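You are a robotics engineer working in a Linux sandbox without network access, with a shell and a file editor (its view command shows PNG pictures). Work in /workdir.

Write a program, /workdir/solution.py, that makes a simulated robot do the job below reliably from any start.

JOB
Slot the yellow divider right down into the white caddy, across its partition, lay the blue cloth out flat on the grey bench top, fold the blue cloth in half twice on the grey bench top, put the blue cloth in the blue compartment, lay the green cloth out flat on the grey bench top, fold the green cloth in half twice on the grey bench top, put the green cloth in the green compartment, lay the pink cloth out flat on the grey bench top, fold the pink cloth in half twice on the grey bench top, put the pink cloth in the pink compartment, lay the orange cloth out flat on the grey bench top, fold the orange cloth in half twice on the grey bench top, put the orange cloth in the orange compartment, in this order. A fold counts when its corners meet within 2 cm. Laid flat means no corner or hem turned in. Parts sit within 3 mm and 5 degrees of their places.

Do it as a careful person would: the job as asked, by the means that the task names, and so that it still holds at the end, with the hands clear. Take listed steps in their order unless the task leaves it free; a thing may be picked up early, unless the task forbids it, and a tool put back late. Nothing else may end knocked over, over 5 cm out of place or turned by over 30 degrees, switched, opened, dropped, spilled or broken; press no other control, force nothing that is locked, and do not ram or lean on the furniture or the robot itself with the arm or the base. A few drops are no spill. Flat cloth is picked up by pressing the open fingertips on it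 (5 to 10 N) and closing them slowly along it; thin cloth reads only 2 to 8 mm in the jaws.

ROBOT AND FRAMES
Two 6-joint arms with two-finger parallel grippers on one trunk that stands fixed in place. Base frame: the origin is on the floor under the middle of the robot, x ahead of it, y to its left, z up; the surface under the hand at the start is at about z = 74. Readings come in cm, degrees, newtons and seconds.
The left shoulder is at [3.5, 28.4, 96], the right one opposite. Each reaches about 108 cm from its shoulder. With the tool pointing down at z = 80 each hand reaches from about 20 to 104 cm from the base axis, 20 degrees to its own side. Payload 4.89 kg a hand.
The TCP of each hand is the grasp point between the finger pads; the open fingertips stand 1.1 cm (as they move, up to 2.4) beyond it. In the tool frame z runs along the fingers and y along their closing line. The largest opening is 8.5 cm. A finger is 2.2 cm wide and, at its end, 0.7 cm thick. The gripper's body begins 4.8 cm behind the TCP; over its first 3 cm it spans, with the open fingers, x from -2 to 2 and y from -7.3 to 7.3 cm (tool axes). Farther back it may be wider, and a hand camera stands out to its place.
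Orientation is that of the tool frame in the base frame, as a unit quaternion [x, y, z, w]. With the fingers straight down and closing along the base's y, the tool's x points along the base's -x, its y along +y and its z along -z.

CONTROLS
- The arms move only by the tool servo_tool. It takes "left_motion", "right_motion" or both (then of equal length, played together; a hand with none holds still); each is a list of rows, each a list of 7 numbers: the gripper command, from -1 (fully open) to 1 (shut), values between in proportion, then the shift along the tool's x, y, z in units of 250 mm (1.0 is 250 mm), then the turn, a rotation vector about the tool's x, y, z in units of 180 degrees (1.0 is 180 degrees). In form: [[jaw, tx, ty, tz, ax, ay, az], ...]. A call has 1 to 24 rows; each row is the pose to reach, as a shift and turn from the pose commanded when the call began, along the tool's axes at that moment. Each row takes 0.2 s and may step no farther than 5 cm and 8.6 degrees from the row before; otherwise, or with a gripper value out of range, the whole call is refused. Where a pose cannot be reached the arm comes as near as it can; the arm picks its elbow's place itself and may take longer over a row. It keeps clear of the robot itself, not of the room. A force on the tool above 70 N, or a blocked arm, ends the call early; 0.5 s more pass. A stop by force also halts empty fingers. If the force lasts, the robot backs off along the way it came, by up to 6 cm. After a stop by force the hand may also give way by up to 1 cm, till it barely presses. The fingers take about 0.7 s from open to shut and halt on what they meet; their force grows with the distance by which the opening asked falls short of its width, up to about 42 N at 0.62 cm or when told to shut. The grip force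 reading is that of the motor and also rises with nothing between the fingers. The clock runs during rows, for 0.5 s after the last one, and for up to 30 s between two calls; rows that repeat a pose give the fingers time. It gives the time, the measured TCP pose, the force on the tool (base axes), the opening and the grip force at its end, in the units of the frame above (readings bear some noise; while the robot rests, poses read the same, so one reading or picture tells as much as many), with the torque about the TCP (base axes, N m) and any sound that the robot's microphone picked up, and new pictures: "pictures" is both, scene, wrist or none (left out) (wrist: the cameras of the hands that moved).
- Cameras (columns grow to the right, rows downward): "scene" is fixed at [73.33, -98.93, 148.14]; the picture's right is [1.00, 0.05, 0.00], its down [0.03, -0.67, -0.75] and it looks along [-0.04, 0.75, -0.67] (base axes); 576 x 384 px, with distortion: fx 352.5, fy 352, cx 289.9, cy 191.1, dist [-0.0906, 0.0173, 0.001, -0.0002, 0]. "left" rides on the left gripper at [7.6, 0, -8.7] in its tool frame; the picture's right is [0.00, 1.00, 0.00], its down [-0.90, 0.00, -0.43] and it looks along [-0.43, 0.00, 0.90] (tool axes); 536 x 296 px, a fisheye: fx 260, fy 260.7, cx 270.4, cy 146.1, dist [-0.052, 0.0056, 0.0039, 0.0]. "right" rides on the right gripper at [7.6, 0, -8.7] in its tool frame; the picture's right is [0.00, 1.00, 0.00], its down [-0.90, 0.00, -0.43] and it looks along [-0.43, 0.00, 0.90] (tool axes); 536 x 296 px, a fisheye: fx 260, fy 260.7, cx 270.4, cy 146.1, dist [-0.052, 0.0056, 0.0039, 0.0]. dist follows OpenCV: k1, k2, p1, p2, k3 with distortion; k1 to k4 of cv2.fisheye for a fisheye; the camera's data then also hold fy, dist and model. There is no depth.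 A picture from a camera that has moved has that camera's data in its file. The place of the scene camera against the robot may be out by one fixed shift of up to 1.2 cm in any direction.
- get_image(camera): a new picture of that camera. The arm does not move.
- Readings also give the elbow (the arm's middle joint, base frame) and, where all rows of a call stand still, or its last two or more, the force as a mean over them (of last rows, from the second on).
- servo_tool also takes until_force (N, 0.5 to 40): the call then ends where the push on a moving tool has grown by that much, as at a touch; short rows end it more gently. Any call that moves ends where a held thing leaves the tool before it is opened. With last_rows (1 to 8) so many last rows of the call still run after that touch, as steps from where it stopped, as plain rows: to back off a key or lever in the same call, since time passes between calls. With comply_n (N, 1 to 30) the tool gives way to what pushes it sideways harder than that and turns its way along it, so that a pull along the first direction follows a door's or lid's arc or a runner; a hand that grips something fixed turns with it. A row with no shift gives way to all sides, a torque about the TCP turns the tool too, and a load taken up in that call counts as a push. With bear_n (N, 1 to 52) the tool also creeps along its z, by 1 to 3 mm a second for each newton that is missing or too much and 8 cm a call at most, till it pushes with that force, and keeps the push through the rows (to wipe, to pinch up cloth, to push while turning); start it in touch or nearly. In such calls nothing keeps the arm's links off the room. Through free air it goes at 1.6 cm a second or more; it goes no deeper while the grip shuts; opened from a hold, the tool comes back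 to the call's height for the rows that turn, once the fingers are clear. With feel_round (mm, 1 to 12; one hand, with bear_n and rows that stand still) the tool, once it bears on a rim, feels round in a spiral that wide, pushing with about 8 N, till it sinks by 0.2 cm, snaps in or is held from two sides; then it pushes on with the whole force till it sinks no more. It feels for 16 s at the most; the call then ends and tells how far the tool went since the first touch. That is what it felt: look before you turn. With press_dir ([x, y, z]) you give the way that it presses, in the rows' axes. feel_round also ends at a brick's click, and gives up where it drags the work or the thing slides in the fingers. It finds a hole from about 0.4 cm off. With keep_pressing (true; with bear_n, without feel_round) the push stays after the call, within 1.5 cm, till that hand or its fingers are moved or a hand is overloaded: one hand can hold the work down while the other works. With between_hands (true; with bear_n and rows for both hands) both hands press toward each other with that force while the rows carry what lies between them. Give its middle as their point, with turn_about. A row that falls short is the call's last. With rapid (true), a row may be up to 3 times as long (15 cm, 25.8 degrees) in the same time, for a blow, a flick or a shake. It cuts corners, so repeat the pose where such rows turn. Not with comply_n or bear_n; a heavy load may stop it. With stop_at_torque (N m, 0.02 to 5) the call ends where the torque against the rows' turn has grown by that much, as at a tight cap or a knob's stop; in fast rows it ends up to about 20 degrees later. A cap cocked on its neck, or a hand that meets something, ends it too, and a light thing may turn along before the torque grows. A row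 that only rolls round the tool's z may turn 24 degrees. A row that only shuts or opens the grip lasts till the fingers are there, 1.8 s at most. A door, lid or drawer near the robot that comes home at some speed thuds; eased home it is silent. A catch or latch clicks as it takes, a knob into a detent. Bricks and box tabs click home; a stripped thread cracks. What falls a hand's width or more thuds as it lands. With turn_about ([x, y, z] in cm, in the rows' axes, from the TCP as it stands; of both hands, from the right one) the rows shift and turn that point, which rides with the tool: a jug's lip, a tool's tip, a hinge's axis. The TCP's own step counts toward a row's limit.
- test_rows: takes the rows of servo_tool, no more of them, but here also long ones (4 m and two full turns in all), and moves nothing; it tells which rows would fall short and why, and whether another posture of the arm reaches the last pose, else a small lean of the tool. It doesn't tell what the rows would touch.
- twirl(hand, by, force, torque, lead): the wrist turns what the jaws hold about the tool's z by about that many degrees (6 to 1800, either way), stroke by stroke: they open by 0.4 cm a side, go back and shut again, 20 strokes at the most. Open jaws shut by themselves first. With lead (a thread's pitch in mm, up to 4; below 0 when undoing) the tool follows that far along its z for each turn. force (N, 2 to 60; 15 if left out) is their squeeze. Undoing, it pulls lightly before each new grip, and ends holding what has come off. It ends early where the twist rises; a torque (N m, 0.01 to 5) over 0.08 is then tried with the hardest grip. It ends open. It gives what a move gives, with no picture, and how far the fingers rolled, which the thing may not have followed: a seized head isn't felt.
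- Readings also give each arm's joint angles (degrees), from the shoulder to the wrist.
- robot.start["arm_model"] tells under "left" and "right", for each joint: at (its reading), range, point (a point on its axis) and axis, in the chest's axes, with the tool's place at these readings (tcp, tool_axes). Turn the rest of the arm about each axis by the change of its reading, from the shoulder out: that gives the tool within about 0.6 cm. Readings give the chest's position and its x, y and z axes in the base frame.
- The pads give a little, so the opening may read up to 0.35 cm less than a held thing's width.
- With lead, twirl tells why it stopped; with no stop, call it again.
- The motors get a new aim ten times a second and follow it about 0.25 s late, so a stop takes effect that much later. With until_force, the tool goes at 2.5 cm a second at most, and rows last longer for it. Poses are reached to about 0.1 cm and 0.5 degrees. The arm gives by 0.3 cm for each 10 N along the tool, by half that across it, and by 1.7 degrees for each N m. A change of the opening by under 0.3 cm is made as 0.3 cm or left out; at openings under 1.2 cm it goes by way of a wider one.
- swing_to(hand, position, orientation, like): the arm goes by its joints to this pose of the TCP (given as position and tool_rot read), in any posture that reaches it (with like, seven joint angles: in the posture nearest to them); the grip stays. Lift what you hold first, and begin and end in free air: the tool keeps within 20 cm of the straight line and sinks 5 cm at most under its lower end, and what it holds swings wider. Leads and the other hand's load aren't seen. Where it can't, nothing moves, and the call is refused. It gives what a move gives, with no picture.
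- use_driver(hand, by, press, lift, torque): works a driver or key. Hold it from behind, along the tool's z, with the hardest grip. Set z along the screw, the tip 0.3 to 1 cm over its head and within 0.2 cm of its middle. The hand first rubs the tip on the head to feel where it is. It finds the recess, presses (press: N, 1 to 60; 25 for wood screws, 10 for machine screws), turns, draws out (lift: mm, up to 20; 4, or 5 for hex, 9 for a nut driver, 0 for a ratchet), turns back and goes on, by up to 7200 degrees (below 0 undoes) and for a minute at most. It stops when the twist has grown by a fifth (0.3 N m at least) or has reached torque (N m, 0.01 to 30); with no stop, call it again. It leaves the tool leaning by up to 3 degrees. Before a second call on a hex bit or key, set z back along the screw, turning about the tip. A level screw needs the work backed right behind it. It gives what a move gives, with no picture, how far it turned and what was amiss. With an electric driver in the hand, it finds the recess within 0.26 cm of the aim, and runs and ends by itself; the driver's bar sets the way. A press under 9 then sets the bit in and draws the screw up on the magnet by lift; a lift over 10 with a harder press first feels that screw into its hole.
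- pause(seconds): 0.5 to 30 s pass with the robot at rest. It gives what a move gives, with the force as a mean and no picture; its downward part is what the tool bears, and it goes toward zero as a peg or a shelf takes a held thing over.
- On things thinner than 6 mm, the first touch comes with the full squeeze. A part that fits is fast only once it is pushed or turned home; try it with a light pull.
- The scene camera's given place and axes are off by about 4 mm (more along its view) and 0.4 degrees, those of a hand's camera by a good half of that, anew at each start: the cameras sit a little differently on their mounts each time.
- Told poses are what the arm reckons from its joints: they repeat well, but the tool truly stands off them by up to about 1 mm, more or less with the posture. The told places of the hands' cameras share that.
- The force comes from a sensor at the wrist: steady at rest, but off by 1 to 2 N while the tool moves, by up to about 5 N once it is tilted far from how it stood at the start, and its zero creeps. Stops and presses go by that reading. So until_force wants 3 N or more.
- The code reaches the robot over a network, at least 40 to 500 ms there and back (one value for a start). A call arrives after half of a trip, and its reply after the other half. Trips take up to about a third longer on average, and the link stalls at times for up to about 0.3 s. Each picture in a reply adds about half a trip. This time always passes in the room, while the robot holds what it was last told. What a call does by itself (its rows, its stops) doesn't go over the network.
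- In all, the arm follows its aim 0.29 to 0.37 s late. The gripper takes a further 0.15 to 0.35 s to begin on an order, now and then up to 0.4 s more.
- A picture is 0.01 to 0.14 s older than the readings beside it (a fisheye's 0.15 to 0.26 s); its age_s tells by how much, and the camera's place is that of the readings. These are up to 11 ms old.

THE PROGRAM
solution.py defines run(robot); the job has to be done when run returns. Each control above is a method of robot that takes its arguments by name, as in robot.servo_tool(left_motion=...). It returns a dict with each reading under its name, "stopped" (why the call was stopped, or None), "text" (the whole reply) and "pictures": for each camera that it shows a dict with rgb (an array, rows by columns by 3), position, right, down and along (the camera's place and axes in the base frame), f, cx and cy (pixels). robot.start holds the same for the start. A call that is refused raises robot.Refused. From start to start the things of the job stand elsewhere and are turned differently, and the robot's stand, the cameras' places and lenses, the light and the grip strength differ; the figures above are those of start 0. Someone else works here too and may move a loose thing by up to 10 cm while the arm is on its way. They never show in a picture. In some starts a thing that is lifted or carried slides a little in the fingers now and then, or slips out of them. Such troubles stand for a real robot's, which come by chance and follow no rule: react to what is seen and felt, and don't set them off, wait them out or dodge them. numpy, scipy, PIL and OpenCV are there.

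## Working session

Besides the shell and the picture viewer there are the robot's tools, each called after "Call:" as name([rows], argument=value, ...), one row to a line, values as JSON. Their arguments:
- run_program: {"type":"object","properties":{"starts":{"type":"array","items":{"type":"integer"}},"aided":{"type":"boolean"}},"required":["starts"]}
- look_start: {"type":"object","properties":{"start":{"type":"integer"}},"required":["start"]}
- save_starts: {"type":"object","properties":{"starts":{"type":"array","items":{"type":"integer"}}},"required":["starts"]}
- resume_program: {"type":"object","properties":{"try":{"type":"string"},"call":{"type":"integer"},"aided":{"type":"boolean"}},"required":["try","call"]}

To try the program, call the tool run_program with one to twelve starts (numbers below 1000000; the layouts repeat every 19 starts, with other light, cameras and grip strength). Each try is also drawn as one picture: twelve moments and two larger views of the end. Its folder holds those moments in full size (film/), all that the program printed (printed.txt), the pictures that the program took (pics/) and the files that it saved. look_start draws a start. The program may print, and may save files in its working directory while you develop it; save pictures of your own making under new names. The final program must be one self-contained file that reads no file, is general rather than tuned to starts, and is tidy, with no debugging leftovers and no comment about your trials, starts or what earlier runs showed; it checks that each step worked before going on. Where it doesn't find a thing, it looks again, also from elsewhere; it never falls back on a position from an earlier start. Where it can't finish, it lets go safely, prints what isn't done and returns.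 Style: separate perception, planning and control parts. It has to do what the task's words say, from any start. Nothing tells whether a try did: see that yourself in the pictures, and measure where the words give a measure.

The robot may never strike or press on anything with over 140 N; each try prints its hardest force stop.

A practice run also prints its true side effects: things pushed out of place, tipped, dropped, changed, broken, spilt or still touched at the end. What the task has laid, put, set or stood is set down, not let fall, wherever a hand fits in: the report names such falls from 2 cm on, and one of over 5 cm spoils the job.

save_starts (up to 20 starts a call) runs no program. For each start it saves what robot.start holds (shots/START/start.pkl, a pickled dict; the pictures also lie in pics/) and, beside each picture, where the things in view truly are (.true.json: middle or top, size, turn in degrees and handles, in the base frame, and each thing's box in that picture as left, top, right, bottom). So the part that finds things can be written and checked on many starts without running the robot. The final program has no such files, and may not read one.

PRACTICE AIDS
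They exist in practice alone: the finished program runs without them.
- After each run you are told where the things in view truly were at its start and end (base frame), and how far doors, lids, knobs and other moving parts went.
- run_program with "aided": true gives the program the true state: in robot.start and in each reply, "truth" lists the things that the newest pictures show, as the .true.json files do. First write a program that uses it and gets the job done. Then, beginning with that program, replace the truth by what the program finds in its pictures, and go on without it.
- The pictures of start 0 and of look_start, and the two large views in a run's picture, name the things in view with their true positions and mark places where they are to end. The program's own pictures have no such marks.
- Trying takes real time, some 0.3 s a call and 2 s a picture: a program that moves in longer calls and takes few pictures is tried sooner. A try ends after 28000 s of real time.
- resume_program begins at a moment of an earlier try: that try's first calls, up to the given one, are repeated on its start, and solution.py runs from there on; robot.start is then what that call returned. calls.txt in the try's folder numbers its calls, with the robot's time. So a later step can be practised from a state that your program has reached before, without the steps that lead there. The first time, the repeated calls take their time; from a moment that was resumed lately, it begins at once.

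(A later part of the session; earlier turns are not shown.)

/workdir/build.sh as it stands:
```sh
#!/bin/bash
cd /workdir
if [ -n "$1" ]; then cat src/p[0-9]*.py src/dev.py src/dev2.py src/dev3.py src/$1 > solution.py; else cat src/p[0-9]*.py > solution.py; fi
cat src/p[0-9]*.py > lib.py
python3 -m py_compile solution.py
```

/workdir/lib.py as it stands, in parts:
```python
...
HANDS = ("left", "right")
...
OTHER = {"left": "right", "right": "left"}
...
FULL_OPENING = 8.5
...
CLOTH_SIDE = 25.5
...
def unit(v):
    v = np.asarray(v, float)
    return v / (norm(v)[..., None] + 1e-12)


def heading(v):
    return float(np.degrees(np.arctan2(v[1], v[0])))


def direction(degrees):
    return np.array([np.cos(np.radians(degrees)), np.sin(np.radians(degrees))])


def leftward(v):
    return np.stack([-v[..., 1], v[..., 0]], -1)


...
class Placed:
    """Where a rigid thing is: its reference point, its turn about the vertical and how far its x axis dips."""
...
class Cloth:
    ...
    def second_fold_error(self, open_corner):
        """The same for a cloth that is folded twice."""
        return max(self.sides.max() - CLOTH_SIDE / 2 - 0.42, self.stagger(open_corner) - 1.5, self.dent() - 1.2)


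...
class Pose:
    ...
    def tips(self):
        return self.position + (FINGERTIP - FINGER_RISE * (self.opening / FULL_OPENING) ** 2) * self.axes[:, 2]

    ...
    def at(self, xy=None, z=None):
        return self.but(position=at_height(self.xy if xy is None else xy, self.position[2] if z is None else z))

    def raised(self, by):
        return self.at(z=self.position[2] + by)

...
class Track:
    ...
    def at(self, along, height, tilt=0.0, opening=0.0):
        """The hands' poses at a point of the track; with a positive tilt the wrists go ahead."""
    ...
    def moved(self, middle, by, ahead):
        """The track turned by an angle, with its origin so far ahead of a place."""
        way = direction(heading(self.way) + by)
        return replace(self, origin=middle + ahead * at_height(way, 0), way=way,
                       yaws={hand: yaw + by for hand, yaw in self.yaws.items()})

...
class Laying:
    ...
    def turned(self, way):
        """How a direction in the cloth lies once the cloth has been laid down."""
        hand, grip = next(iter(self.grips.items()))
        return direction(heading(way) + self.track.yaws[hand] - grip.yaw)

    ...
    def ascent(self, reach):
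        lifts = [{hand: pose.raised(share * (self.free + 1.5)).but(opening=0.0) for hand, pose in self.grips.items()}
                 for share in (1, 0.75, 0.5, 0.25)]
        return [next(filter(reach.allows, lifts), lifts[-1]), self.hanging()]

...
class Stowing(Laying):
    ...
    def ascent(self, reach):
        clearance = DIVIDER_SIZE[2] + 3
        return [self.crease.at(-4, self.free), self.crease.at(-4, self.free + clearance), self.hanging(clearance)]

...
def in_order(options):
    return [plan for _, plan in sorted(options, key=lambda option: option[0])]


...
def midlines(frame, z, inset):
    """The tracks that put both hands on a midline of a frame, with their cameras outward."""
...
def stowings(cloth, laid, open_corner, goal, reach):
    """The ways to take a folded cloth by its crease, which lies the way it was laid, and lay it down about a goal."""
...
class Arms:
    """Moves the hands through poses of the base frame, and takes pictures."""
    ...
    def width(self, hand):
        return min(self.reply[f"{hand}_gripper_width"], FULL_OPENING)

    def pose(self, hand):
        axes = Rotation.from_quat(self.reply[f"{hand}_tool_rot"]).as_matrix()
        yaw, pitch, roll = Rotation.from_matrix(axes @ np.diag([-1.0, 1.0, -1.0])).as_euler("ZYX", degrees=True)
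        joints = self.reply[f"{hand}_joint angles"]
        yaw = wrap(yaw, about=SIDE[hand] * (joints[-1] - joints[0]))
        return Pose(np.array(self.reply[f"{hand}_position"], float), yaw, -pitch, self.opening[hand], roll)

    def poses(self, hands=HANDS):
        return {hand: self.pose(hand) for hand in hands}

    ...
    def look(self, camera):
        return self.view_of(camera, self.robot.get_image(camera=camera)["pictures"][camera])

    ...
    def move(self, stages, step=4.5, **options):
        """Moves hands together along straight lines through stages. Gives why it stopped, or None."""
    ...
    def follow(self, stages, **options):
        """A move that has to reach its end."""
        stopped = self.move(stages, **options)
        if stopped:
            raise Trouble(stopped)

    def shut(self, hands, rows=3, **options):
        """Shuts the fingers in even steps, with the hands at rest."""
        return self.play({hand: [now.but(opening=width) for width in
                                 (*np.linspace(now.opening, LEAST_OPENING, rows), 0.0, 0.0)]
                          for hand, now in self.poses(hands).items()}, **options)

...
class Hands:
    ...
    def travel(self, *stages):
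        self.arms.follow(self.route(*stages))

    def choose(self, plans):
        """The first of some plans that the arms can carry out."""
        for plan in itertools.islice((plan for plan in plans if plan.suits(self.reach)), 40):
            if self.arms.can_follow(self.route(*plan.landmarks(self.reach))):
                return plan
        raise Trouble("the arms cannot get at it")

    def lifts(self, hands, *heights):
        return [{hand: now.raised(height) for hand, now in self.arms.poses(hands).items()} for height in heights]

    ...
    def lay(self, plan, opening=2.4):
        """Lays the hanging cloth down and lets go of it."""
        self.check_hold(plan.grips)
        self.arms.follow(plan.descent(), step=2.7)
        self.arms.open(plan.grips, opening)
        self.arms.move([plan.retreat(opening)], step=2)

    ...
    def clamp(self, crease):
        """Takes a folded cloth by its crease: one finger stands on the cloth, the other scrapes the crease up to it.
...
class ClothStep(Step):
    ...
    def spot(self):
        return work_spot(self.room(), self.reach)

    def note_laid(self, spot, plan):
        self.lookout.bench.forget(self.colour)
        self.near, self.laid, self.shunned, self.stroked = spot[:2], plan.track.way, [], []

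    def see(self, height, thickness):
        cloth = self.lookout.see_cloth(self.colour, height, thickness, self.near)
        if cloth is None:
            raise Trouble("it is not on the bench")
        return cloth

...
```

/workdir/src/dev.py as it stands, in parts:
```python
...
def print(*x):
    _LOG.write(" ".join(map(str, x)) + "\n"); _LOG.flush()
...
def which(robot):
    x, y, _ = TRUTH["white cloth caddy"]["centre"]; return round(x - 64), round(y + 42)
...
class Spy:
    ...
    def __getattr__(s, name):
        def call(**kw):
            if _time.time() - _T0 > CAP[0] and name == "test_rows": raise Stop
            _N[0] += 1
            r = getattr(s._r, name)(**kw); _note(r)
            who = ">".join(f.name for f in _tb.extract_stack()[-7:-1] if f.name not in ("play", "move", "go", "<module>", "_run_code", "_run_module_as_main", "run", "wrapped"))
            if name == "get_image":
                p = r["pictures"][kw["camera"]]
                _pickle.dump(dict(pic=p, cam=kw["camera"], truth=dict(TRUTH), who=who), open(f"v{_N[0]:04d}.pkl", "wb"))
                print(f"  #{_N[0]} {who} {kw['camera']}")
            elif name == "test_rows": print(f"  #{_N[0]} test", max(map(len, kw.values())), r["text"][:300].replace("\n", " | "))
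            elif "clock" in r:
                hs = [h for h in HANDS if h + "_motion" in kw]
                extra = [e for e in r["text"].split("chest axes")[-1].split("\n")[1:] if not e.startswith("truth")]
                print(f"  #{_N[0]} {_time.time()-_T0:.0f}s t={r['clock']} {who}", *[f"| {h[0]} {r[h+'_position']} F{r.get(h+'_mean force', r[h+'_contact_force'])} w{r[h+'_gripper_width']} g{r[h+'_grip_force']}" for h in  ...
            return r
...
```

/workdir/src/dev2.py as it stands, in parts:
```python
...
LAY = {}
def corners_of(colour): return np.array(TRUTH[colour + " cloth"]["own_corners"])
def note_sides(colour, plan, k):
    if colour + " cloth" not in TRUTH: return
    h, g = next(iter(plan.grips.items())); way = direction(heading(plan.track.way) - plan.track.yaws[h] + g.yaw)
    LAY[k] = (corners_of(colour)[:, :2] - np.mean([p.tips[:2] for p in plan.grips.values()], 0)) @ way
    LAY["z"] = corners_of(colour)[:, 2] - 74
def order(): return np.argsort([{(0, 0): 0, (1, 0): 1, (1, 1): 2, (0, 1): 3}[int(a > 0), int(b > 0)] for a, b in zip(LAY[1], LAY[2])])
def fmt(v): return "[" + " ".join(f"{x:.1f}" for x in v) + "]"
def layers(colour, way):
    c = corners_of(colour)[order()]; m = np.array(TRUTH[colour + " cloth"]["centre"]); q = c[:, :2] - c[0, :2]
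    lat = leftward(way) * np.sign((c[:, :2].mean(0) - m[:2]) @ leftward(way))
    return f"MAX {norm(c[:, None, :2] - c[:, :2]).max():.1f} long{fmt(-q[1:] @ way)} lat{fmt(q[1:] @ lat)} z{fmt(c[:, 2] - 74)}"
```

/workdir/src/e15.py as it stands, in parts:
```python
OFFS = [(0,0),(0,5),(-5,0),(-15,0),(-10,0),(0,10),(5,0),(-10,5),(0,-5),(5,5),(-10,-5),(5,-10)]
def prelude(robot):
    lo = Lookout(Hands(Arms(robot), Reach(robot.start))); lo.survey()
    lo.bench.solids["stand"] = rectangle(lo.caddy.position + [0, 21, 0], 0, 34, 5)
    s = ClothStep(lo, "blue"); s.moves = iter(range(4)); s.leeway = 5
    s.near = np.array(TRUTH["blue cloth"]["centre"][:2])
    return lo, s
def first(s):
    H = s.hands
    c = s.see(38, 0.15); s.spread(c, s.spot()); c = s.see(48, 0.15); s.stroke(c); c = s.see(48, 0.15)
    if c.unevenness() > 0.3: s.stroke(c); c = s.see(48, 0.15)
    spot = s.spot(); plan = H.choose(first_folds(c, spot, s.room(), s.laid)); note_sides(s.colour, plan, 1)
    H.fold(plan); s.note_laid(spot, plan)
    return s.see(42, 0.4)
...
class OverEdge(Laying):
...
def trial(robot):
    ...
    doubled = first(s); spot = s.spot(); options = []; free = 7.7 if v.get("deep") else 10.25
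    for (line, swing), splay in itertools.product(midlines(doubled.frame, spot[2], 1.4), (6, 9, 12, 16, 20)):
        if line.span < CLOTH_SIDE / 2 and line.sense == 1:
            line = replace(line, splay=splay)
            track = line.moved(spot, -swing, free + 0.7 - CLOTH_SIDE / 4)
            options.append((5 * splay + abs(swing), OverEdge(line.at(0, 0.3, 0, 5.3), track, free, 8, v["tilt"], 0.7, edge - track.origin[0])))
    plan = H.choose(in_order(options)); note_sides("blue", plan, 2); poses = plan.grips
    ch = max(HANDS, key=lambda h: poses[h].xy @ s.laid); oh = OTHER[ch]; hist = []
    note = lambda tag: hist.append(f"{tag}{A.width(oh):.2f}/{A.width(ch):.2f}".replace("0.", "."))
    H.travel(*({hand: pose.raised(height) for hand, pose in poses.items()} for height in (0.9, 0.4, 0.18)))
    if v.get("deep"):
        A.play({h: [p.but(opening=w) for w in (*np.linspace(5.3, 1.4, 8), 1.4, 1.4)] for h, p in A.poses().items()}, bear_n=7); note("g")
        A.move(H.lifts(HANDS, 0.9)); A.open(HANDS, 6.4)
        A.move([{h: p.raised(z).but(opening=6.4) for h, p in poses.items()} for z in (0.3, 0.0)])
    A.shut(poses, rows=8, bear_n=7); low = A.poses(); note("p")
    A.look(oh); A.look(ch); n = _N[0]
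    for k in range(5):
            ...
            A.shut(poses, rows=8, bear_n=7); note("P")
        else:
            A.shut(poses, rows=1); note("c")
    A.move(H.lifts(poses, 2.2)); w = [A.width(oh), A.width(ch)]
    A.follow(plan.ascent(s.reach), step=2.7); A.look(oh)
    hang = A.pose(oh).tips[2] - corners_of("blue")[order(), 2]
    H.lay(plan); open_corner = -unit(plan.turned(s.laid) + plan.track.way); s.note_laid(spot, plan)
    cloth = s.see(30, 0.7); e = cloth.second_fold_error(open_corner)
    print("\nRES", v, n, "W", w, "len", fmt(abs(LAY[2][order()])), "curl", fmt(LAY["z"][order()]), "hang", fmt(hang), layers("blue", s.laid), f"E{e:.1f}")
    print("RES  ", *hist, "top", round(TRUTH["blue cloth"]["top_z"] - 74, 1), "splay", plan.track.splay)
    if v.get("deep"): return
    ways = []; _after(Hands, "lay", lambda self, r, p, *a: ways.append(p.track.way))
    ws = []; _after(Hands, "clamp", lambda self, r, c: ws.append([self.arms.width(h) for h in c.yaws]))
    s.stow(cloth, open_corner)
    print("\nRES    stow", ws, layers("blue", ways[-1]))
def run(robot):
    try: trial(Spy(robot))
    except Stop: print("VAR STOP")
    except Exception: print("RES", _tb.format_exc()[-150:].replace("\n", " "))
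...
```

View /workdir/v/a.png

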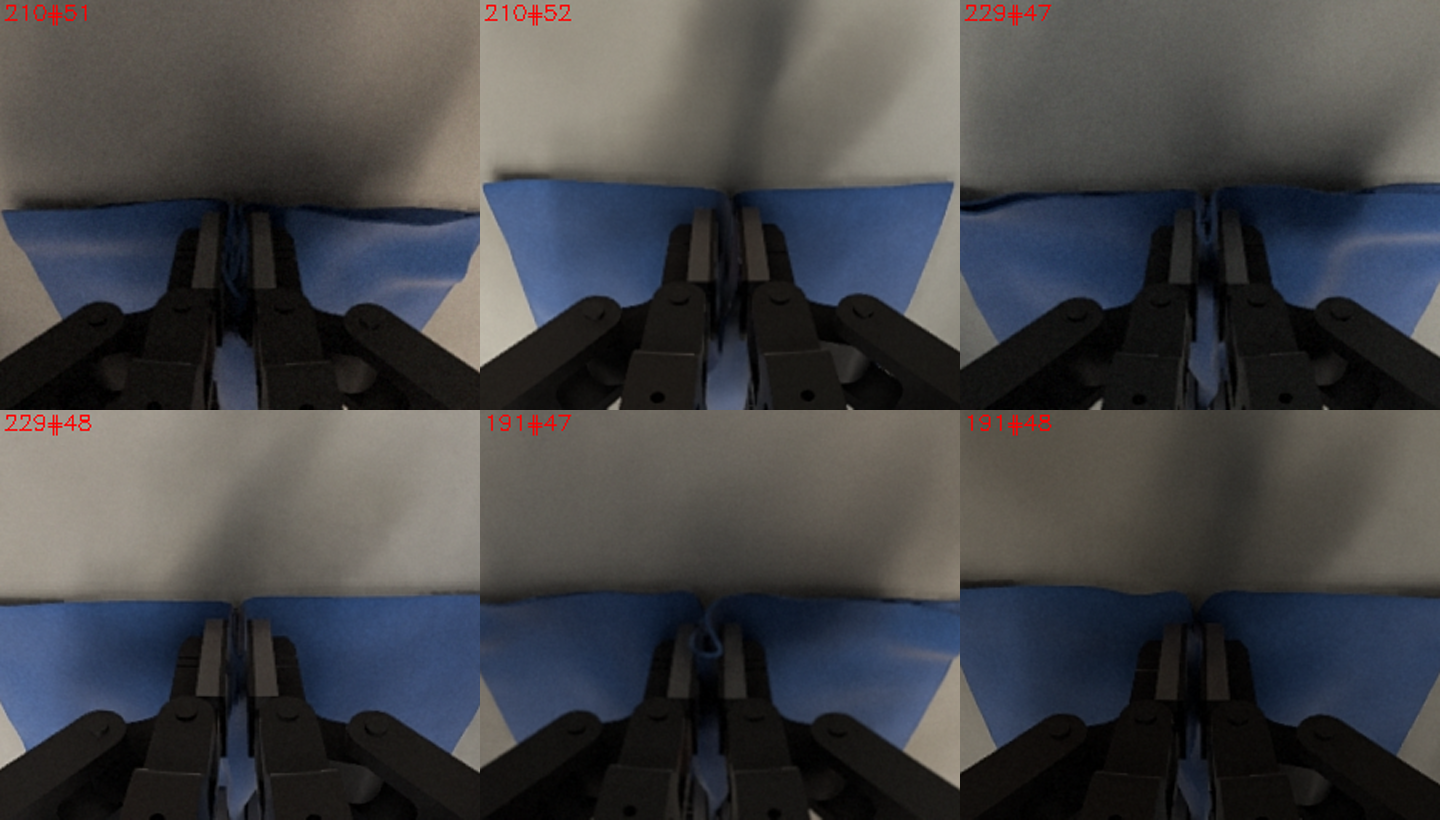

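```bash
cd /workdir && head -14 src/e15.py > src/e16.py && sed -n 15,21p src/e15.py >> src/e16.py && cat >> src/e16.py <<'EOF'
GAP = [0.0]
_jc = Arms.jaw_command
Arms.jaw_command = lambda self, o: _jc(self, o) if o > 0.01 else 1 - 2 * GAP[0] / FULL_OPENING
def trial(robot):
    lo, s = prelude(robot); H, A = s.hands, s.arms
    v = VARS[OFFS.index(which(robot)) % len(VARS)]; print("VAR", v); edge = 43 + which(robot)[0]
    doubled = first(s); spot = s.spot(); options = []; free = 12.9 - v["w"] / 2
    inner = corners_of("blue")[LAY[1] > 0]
    for (line, swing), splay in itertools.product(midlines(doubled.frame, spot[2], 1.4), (6, 9, 12, 16, 20)):
        if line.span < CLOTH_SIDE / 2 and line.sense == 1:
            line = replace(line, splay=splay)
            q = (inner[:, :2] - line.origin[:2]) @ line.way
            off = (q + np.sign(q) * (1.81 - np.sqrt(np.maximum(1.81 ** 2 - (inner[:, 2] - 74.1) ** 2, 0))) * 0.71).mean()
            track = line.moved(spot, -swing, free + 0.7 - CLOTH_SIDE / 4)
            options.append((5 * splay + abs(swing), OverEdge(line.at(off, 0.3, 0, v["w"]), track, free, 8, 5, 0.7, edge - track.origin[0])))
    plan = H.choose(in_order(options)); note_sides("blue", plan, 2); poses = plan.grips
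    ch = max(HANDS, key=lambda h: poses[h].xy @ s.laid); oh = OTHER[ch]; hist = []
    note = lambda tag: hist.append(f"{tag}{A.width(oh):.2f}/{A.width(ch):.2f}".replace("0.", "."))
    H.travel(*({hand: pose.raised(height) for hand, pose in poses.items()} for height in (0.9, 0.4, 0.18)))
    GAP[0] = v["gap"]
    A.shut(poses, rows=int(1.4 * v["w"] + 0.6), bear_n=7); note("p")
    A.look(oh); n = _N[0]; mid = np.mean([p.tips[:2] for p in poses.values()], 0)
    drawn = abs((corners_of("blue")[order(), :2] - mid) @ leftward(direction(poses[oh].yaw)))
    A.move(H.lifts(poses, 0.25, 0.3, 0.35, 0.5, 3)); note("l"); g = A.reply[oh + "_grip_force"]
    A.follow(plan.ascent(s.reach), step=2.7); A.look(oh); note("h")
    hang = A.pose(oh).tips[2] - corners_of("blue")[order(), 2]
    H.lay(plan); GAP[0] = 0.0; side_b = plan.turned(s.laid); open_corner = -unit(side_b + plan.track.way); s.note_laid(spot, plan)
    cloth = s.see(30, 0.7); e = cloth.second_fold_error(open_corner)
    print("\nRES", v, n, *hist, "g", g, "len", fmt(abs(LAY[2][order()])), "drawn", fmt(drawn), "hang", fmt(hang), layers("blue", s.laid), f"E{e:.1f}")
    plan = H.choose(stowings(cloth, side_b, open_corner, Placed(spot, heading(side_b)), s.reach))
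    H.clamp(plan.crease); w = [A.width(h) for h in plan.grips]
    A.follow(plan.ascent(s.reach), step=2.7); H.lay(plan); s.see(30, 0.7)
    print("\nRES    B", w, layers("blue", plan.turned(s.laid)))
def run(robot):
    try: trial(Spy(robot))
    except Stop: print("VAR STOP")
    except Exception: print("RES", _tb.format_exc()[-100:].replace("\n", " "))
VARS = [dict(w=5.3, gap=0.7), dict(w=5.3, gap=0), dict(w=4.6, gap=0.7)]
EOF
./build.sh e16.py && python3 mock.py 0 | tail -3; grep RES /tmp/mock/log.txt; cat mock.py | head -70
```

```text
clock 141.4
RES {'w': 5.3, 'gap': 0.7} 46 p.70/.70 l.70/.70 h.70/.70 g 0.1 len [12.6 12.6 12.6 12.7] drawn [12.6 12.6 12.6 12.7] hang [13.3 13.3 13.3 13.3] MAX 18.0 long[-12.7 -12.7 0.0] lat[-0.1 12.6 12.7] z[0.1 0.1 0.1 0.1] E-0.7
RES    B [0.4] MAX 18.0 long[0.0 -12.7 -12.7] lat[12.7 12.8 0.1] z[0.1 0.1 0.1 0.1]
"""Kinematic stand-in for the robot: runs solution.py to catch coding slips."""
import sys,os,pickle,copy,runpy,numpy as np,cv2
from scipy.spatial.transform import Rotation as R
S=int(sys.argv[1]); start=pickle.load(open(f'/workdir/shots/{S}/start.pkl','rb'))
OFF=np.array([(0,0),(0,5),(-5,0),(-15,0),(-10,0),(-5,0),(0,10),(5,0),(0,5),(-10,5),(0,0),(0,-5),(-10,0),(5,5),(5,5),(-5,0),(-10,5),(-10,-5),(5,-10)][S])
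os.makedirs('/tmp/mock',exist_ok=True); os.chdir('/tmp/mock'); sys.path.insert(0,'/workdir'); import solution as L
rng=np.random.default_rng(S)
COL=dict(blue=(70,105,185),green=(75,150,95),pink=(205,125,155),orange=(200,105,55),yellow=(200,150,30))
cad=np.array([64,-42])+OFF; W={'div':L.Placed(np.r_[cad+[0,21],77.2],0.)}
cl={c:L.rectangle(np.array(p)+OFF,a,19,11) for c,p,a in(('blue',(55,20),80),('green',(76,32),30),('pink',(86,10),70),('orange',(87,-11),100))}
def render(pic):
    v=L.View.__new__(L.View); v.data=pic; v.place(np.zeros(6)); im=np.full((pic['rgb'].shape[0]*3,pic['rgb'].shape[1]*3,3),60,np.uint8)
    def poly(P,c,hull=False):
        Q=np.vstack([np.linspace(a,b,40) for a,b in zip(P,np.roll(P,-1,0))]); cv2.fillPoly(im,[np.round((v.project(Q)*3+1)*8).astype(np.int32)],c,cv2.LINE_8,3)
    poly(L.at_height(L.rectangle(np.array([78,0])+OFF,0,70,140),74),(180,180,180))
    for c,m in L.LABELS.items():
        poly(L.at_height(L.rectangle(cad+m,0,13,13),74.45),COL[c]); poly(L.at_height(L.rectangle(cad+m,0,1.5,7),74.45),(200,200,200))
    poly(L.at_height(L.rectangle(cad+[0,21],0,22,5),74.5),(50,50,50))
    for c,P in cl.items(): poly(L.at_height(P,74.2),COL[c])
    B=W['div'].to_base(L.BOX_CORNERS*L.DIVIDER_SIZE)
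    for f in((0,1,5,4),(2,3,7,6),(1,3,7,5)): poly(B[list(f)],COL['yellow'])
    return cv2.resize(im,None,fx=1/3,fy=1/3,interpolation=cv2.INTER_AREA)
class Robot:
    class Refused(Exception): pass
    def __init__(s):
        s.shut={}; s.r=dict(start); s.start=start; s.Rm={h:R.from_quat(start[h+'_tool_rot']).as_matrix() for h in L.HANDS}
        start['truth']=[dict(name='white cloth caddy',centre=[*cad,76],yaw=0)]
        for p in start['pictures'].values(): p['rgb']=render(p)
    def servo_tool(s,**k):
        r=dict(s.r); r['stopped']=None; r['pictures']={}; n=set()
        for h in L.HANDS:
            if h+'_motion' not in k: continue
            rows=np.array(k[h+'_motion']); n.add(len(rows)); assert 1<=len(rows)<=24 and len(n)==1 and abs(rows[:,0]).max()<=1
            p0,R0=np.array(r[h+'_position']),s.Rm[h]; pp,Rp=p0,R0; j=list(r[h+'_joint angles'])
            for row in rows:
                p=p0+R0@row[1:4]*25; Rn=R0@R.from_rotvec(row[4:]*np.pi).as_matrix(); rv=R.from_matrix(Rp.T@Rn).as_rotvec(degrees=True)
                assert np.linalg.norm(p-pp)<=5 and (np.linalg.norm(rv)<=8.6 or np.linalg.norm(rv[:2])<1e-3 and abs(rv[2])<24),(p-pp,rv)
                assert not(row[0]<1 and s.shut.get(h) and p[2]>83 and 'force' not in str(s.r.get('stopped')) and s.shut[h]=='pinch'),'opened in the air'
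                s.shut[h]=row[0]==1 and ('pinch' if 'bear_n' in k and rows[0,0]<1 else s.shut.get(h) or 1)
                j[-1]+=L.SIDE[h]*L.wrap(L.heading(Rn[:,0])-L.heading(Rp[:,0])); pp,Rp=p,Rn
            s.Rm[h]=Rp; r[h+'_position']=pp.round(2).tolist(); r[h+'_tool_rot']=R.from_matrix(Rp).as_quat().tolist(); r[h+'_joint angles']=j
            r[h+'_gripper_width']=max((1-rows[-1,0])*4.25,0.4)
        r['clock']=round(r['clock']+0.2*len(rows)+0.9,1)
        if k.get('until_force') in (4,8.5): r['right_position'][2]+=1; r['stopped']='force'
        if k.get('until_force')==3 and len(k)==3: r['stopped']='force'
        s.r=r; return r
    def test_rows(s,**k): assert all(len(v)<=24 for v in k.values()); return dict(text='ok',stopped=None)
    def pause(s,seconds): return s.r
    def get_image(s,camera):
        p=dict(start['pictures'][camera])
        if camera!='scene':
            M=s.Rm[camera]; p.update(position=s.r[camera+'_position']+M@[7.6,0,-8.7],right=M@[0,1,0],down=M@[-.903,0,-.43],along=M@[-.43,0,.903])
        p['rgb']=render(p); return dict(pictures={camera:p},truth=[dict(name=c+' cloth',centre=[*P.mean(0),74.2],own_corners=L.at_height(P,74.1).round(1).tolist(),lies_open=1,top_z=75) for c,P in cl.items()])
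def hook(name,f):
    o=getattr(L.Hands,name)
    def w(self,*a,**k): r=o(self,*a,**k); f(*a); return r
    setattr(L.Hands,name,w)
BAD=0.25*(len(sys.argv)>2)
def put(p,back,l,w,c=None):
    t=p.track; m=np.mean([g.xy for g in p.grips.values()],0); c=max(cl,key=lambda c:L.depth_inside(cl[c],m))
    cl[c]=L.rectangle(t.origin[:2]-back*t.way,L.heading(t.way),l,w); W['c']=c
    if BAD and c=='green' and 'p' not in W: W['p']=1; cl['pink']=L.rectangle(np.array([66,-3])+OFF,20,22,12)
def laid(p,*a):
    if isinstance(p,L.Stowing): put(p,p.free-6,12.7+4*(rng.random()<BAD),12.7)
    elif p.free<12: put(p,p.free-5.7,12.7+3*(rng.random()<BAD),25.3 if p.track.span>15 else 12.7)
    else: put(p,p.free-12.7,*([rng.choice([25.3,22.7]),25.3] if len(p.grips)==2 else [24,14]))
hook('lay',laid)
hook('slot',lambda *a:W.update(div=L.Placed(np.r_[cad,77.0],0.)))
def stroked(t,*a):
    if 'c' in W and 540<abs(L.area(cl[W['c']])) and rng.random()<0.5: cl[W['c']]=L.rectangle(cl[W['c']].mean(0),0,25.3,25.3)
```

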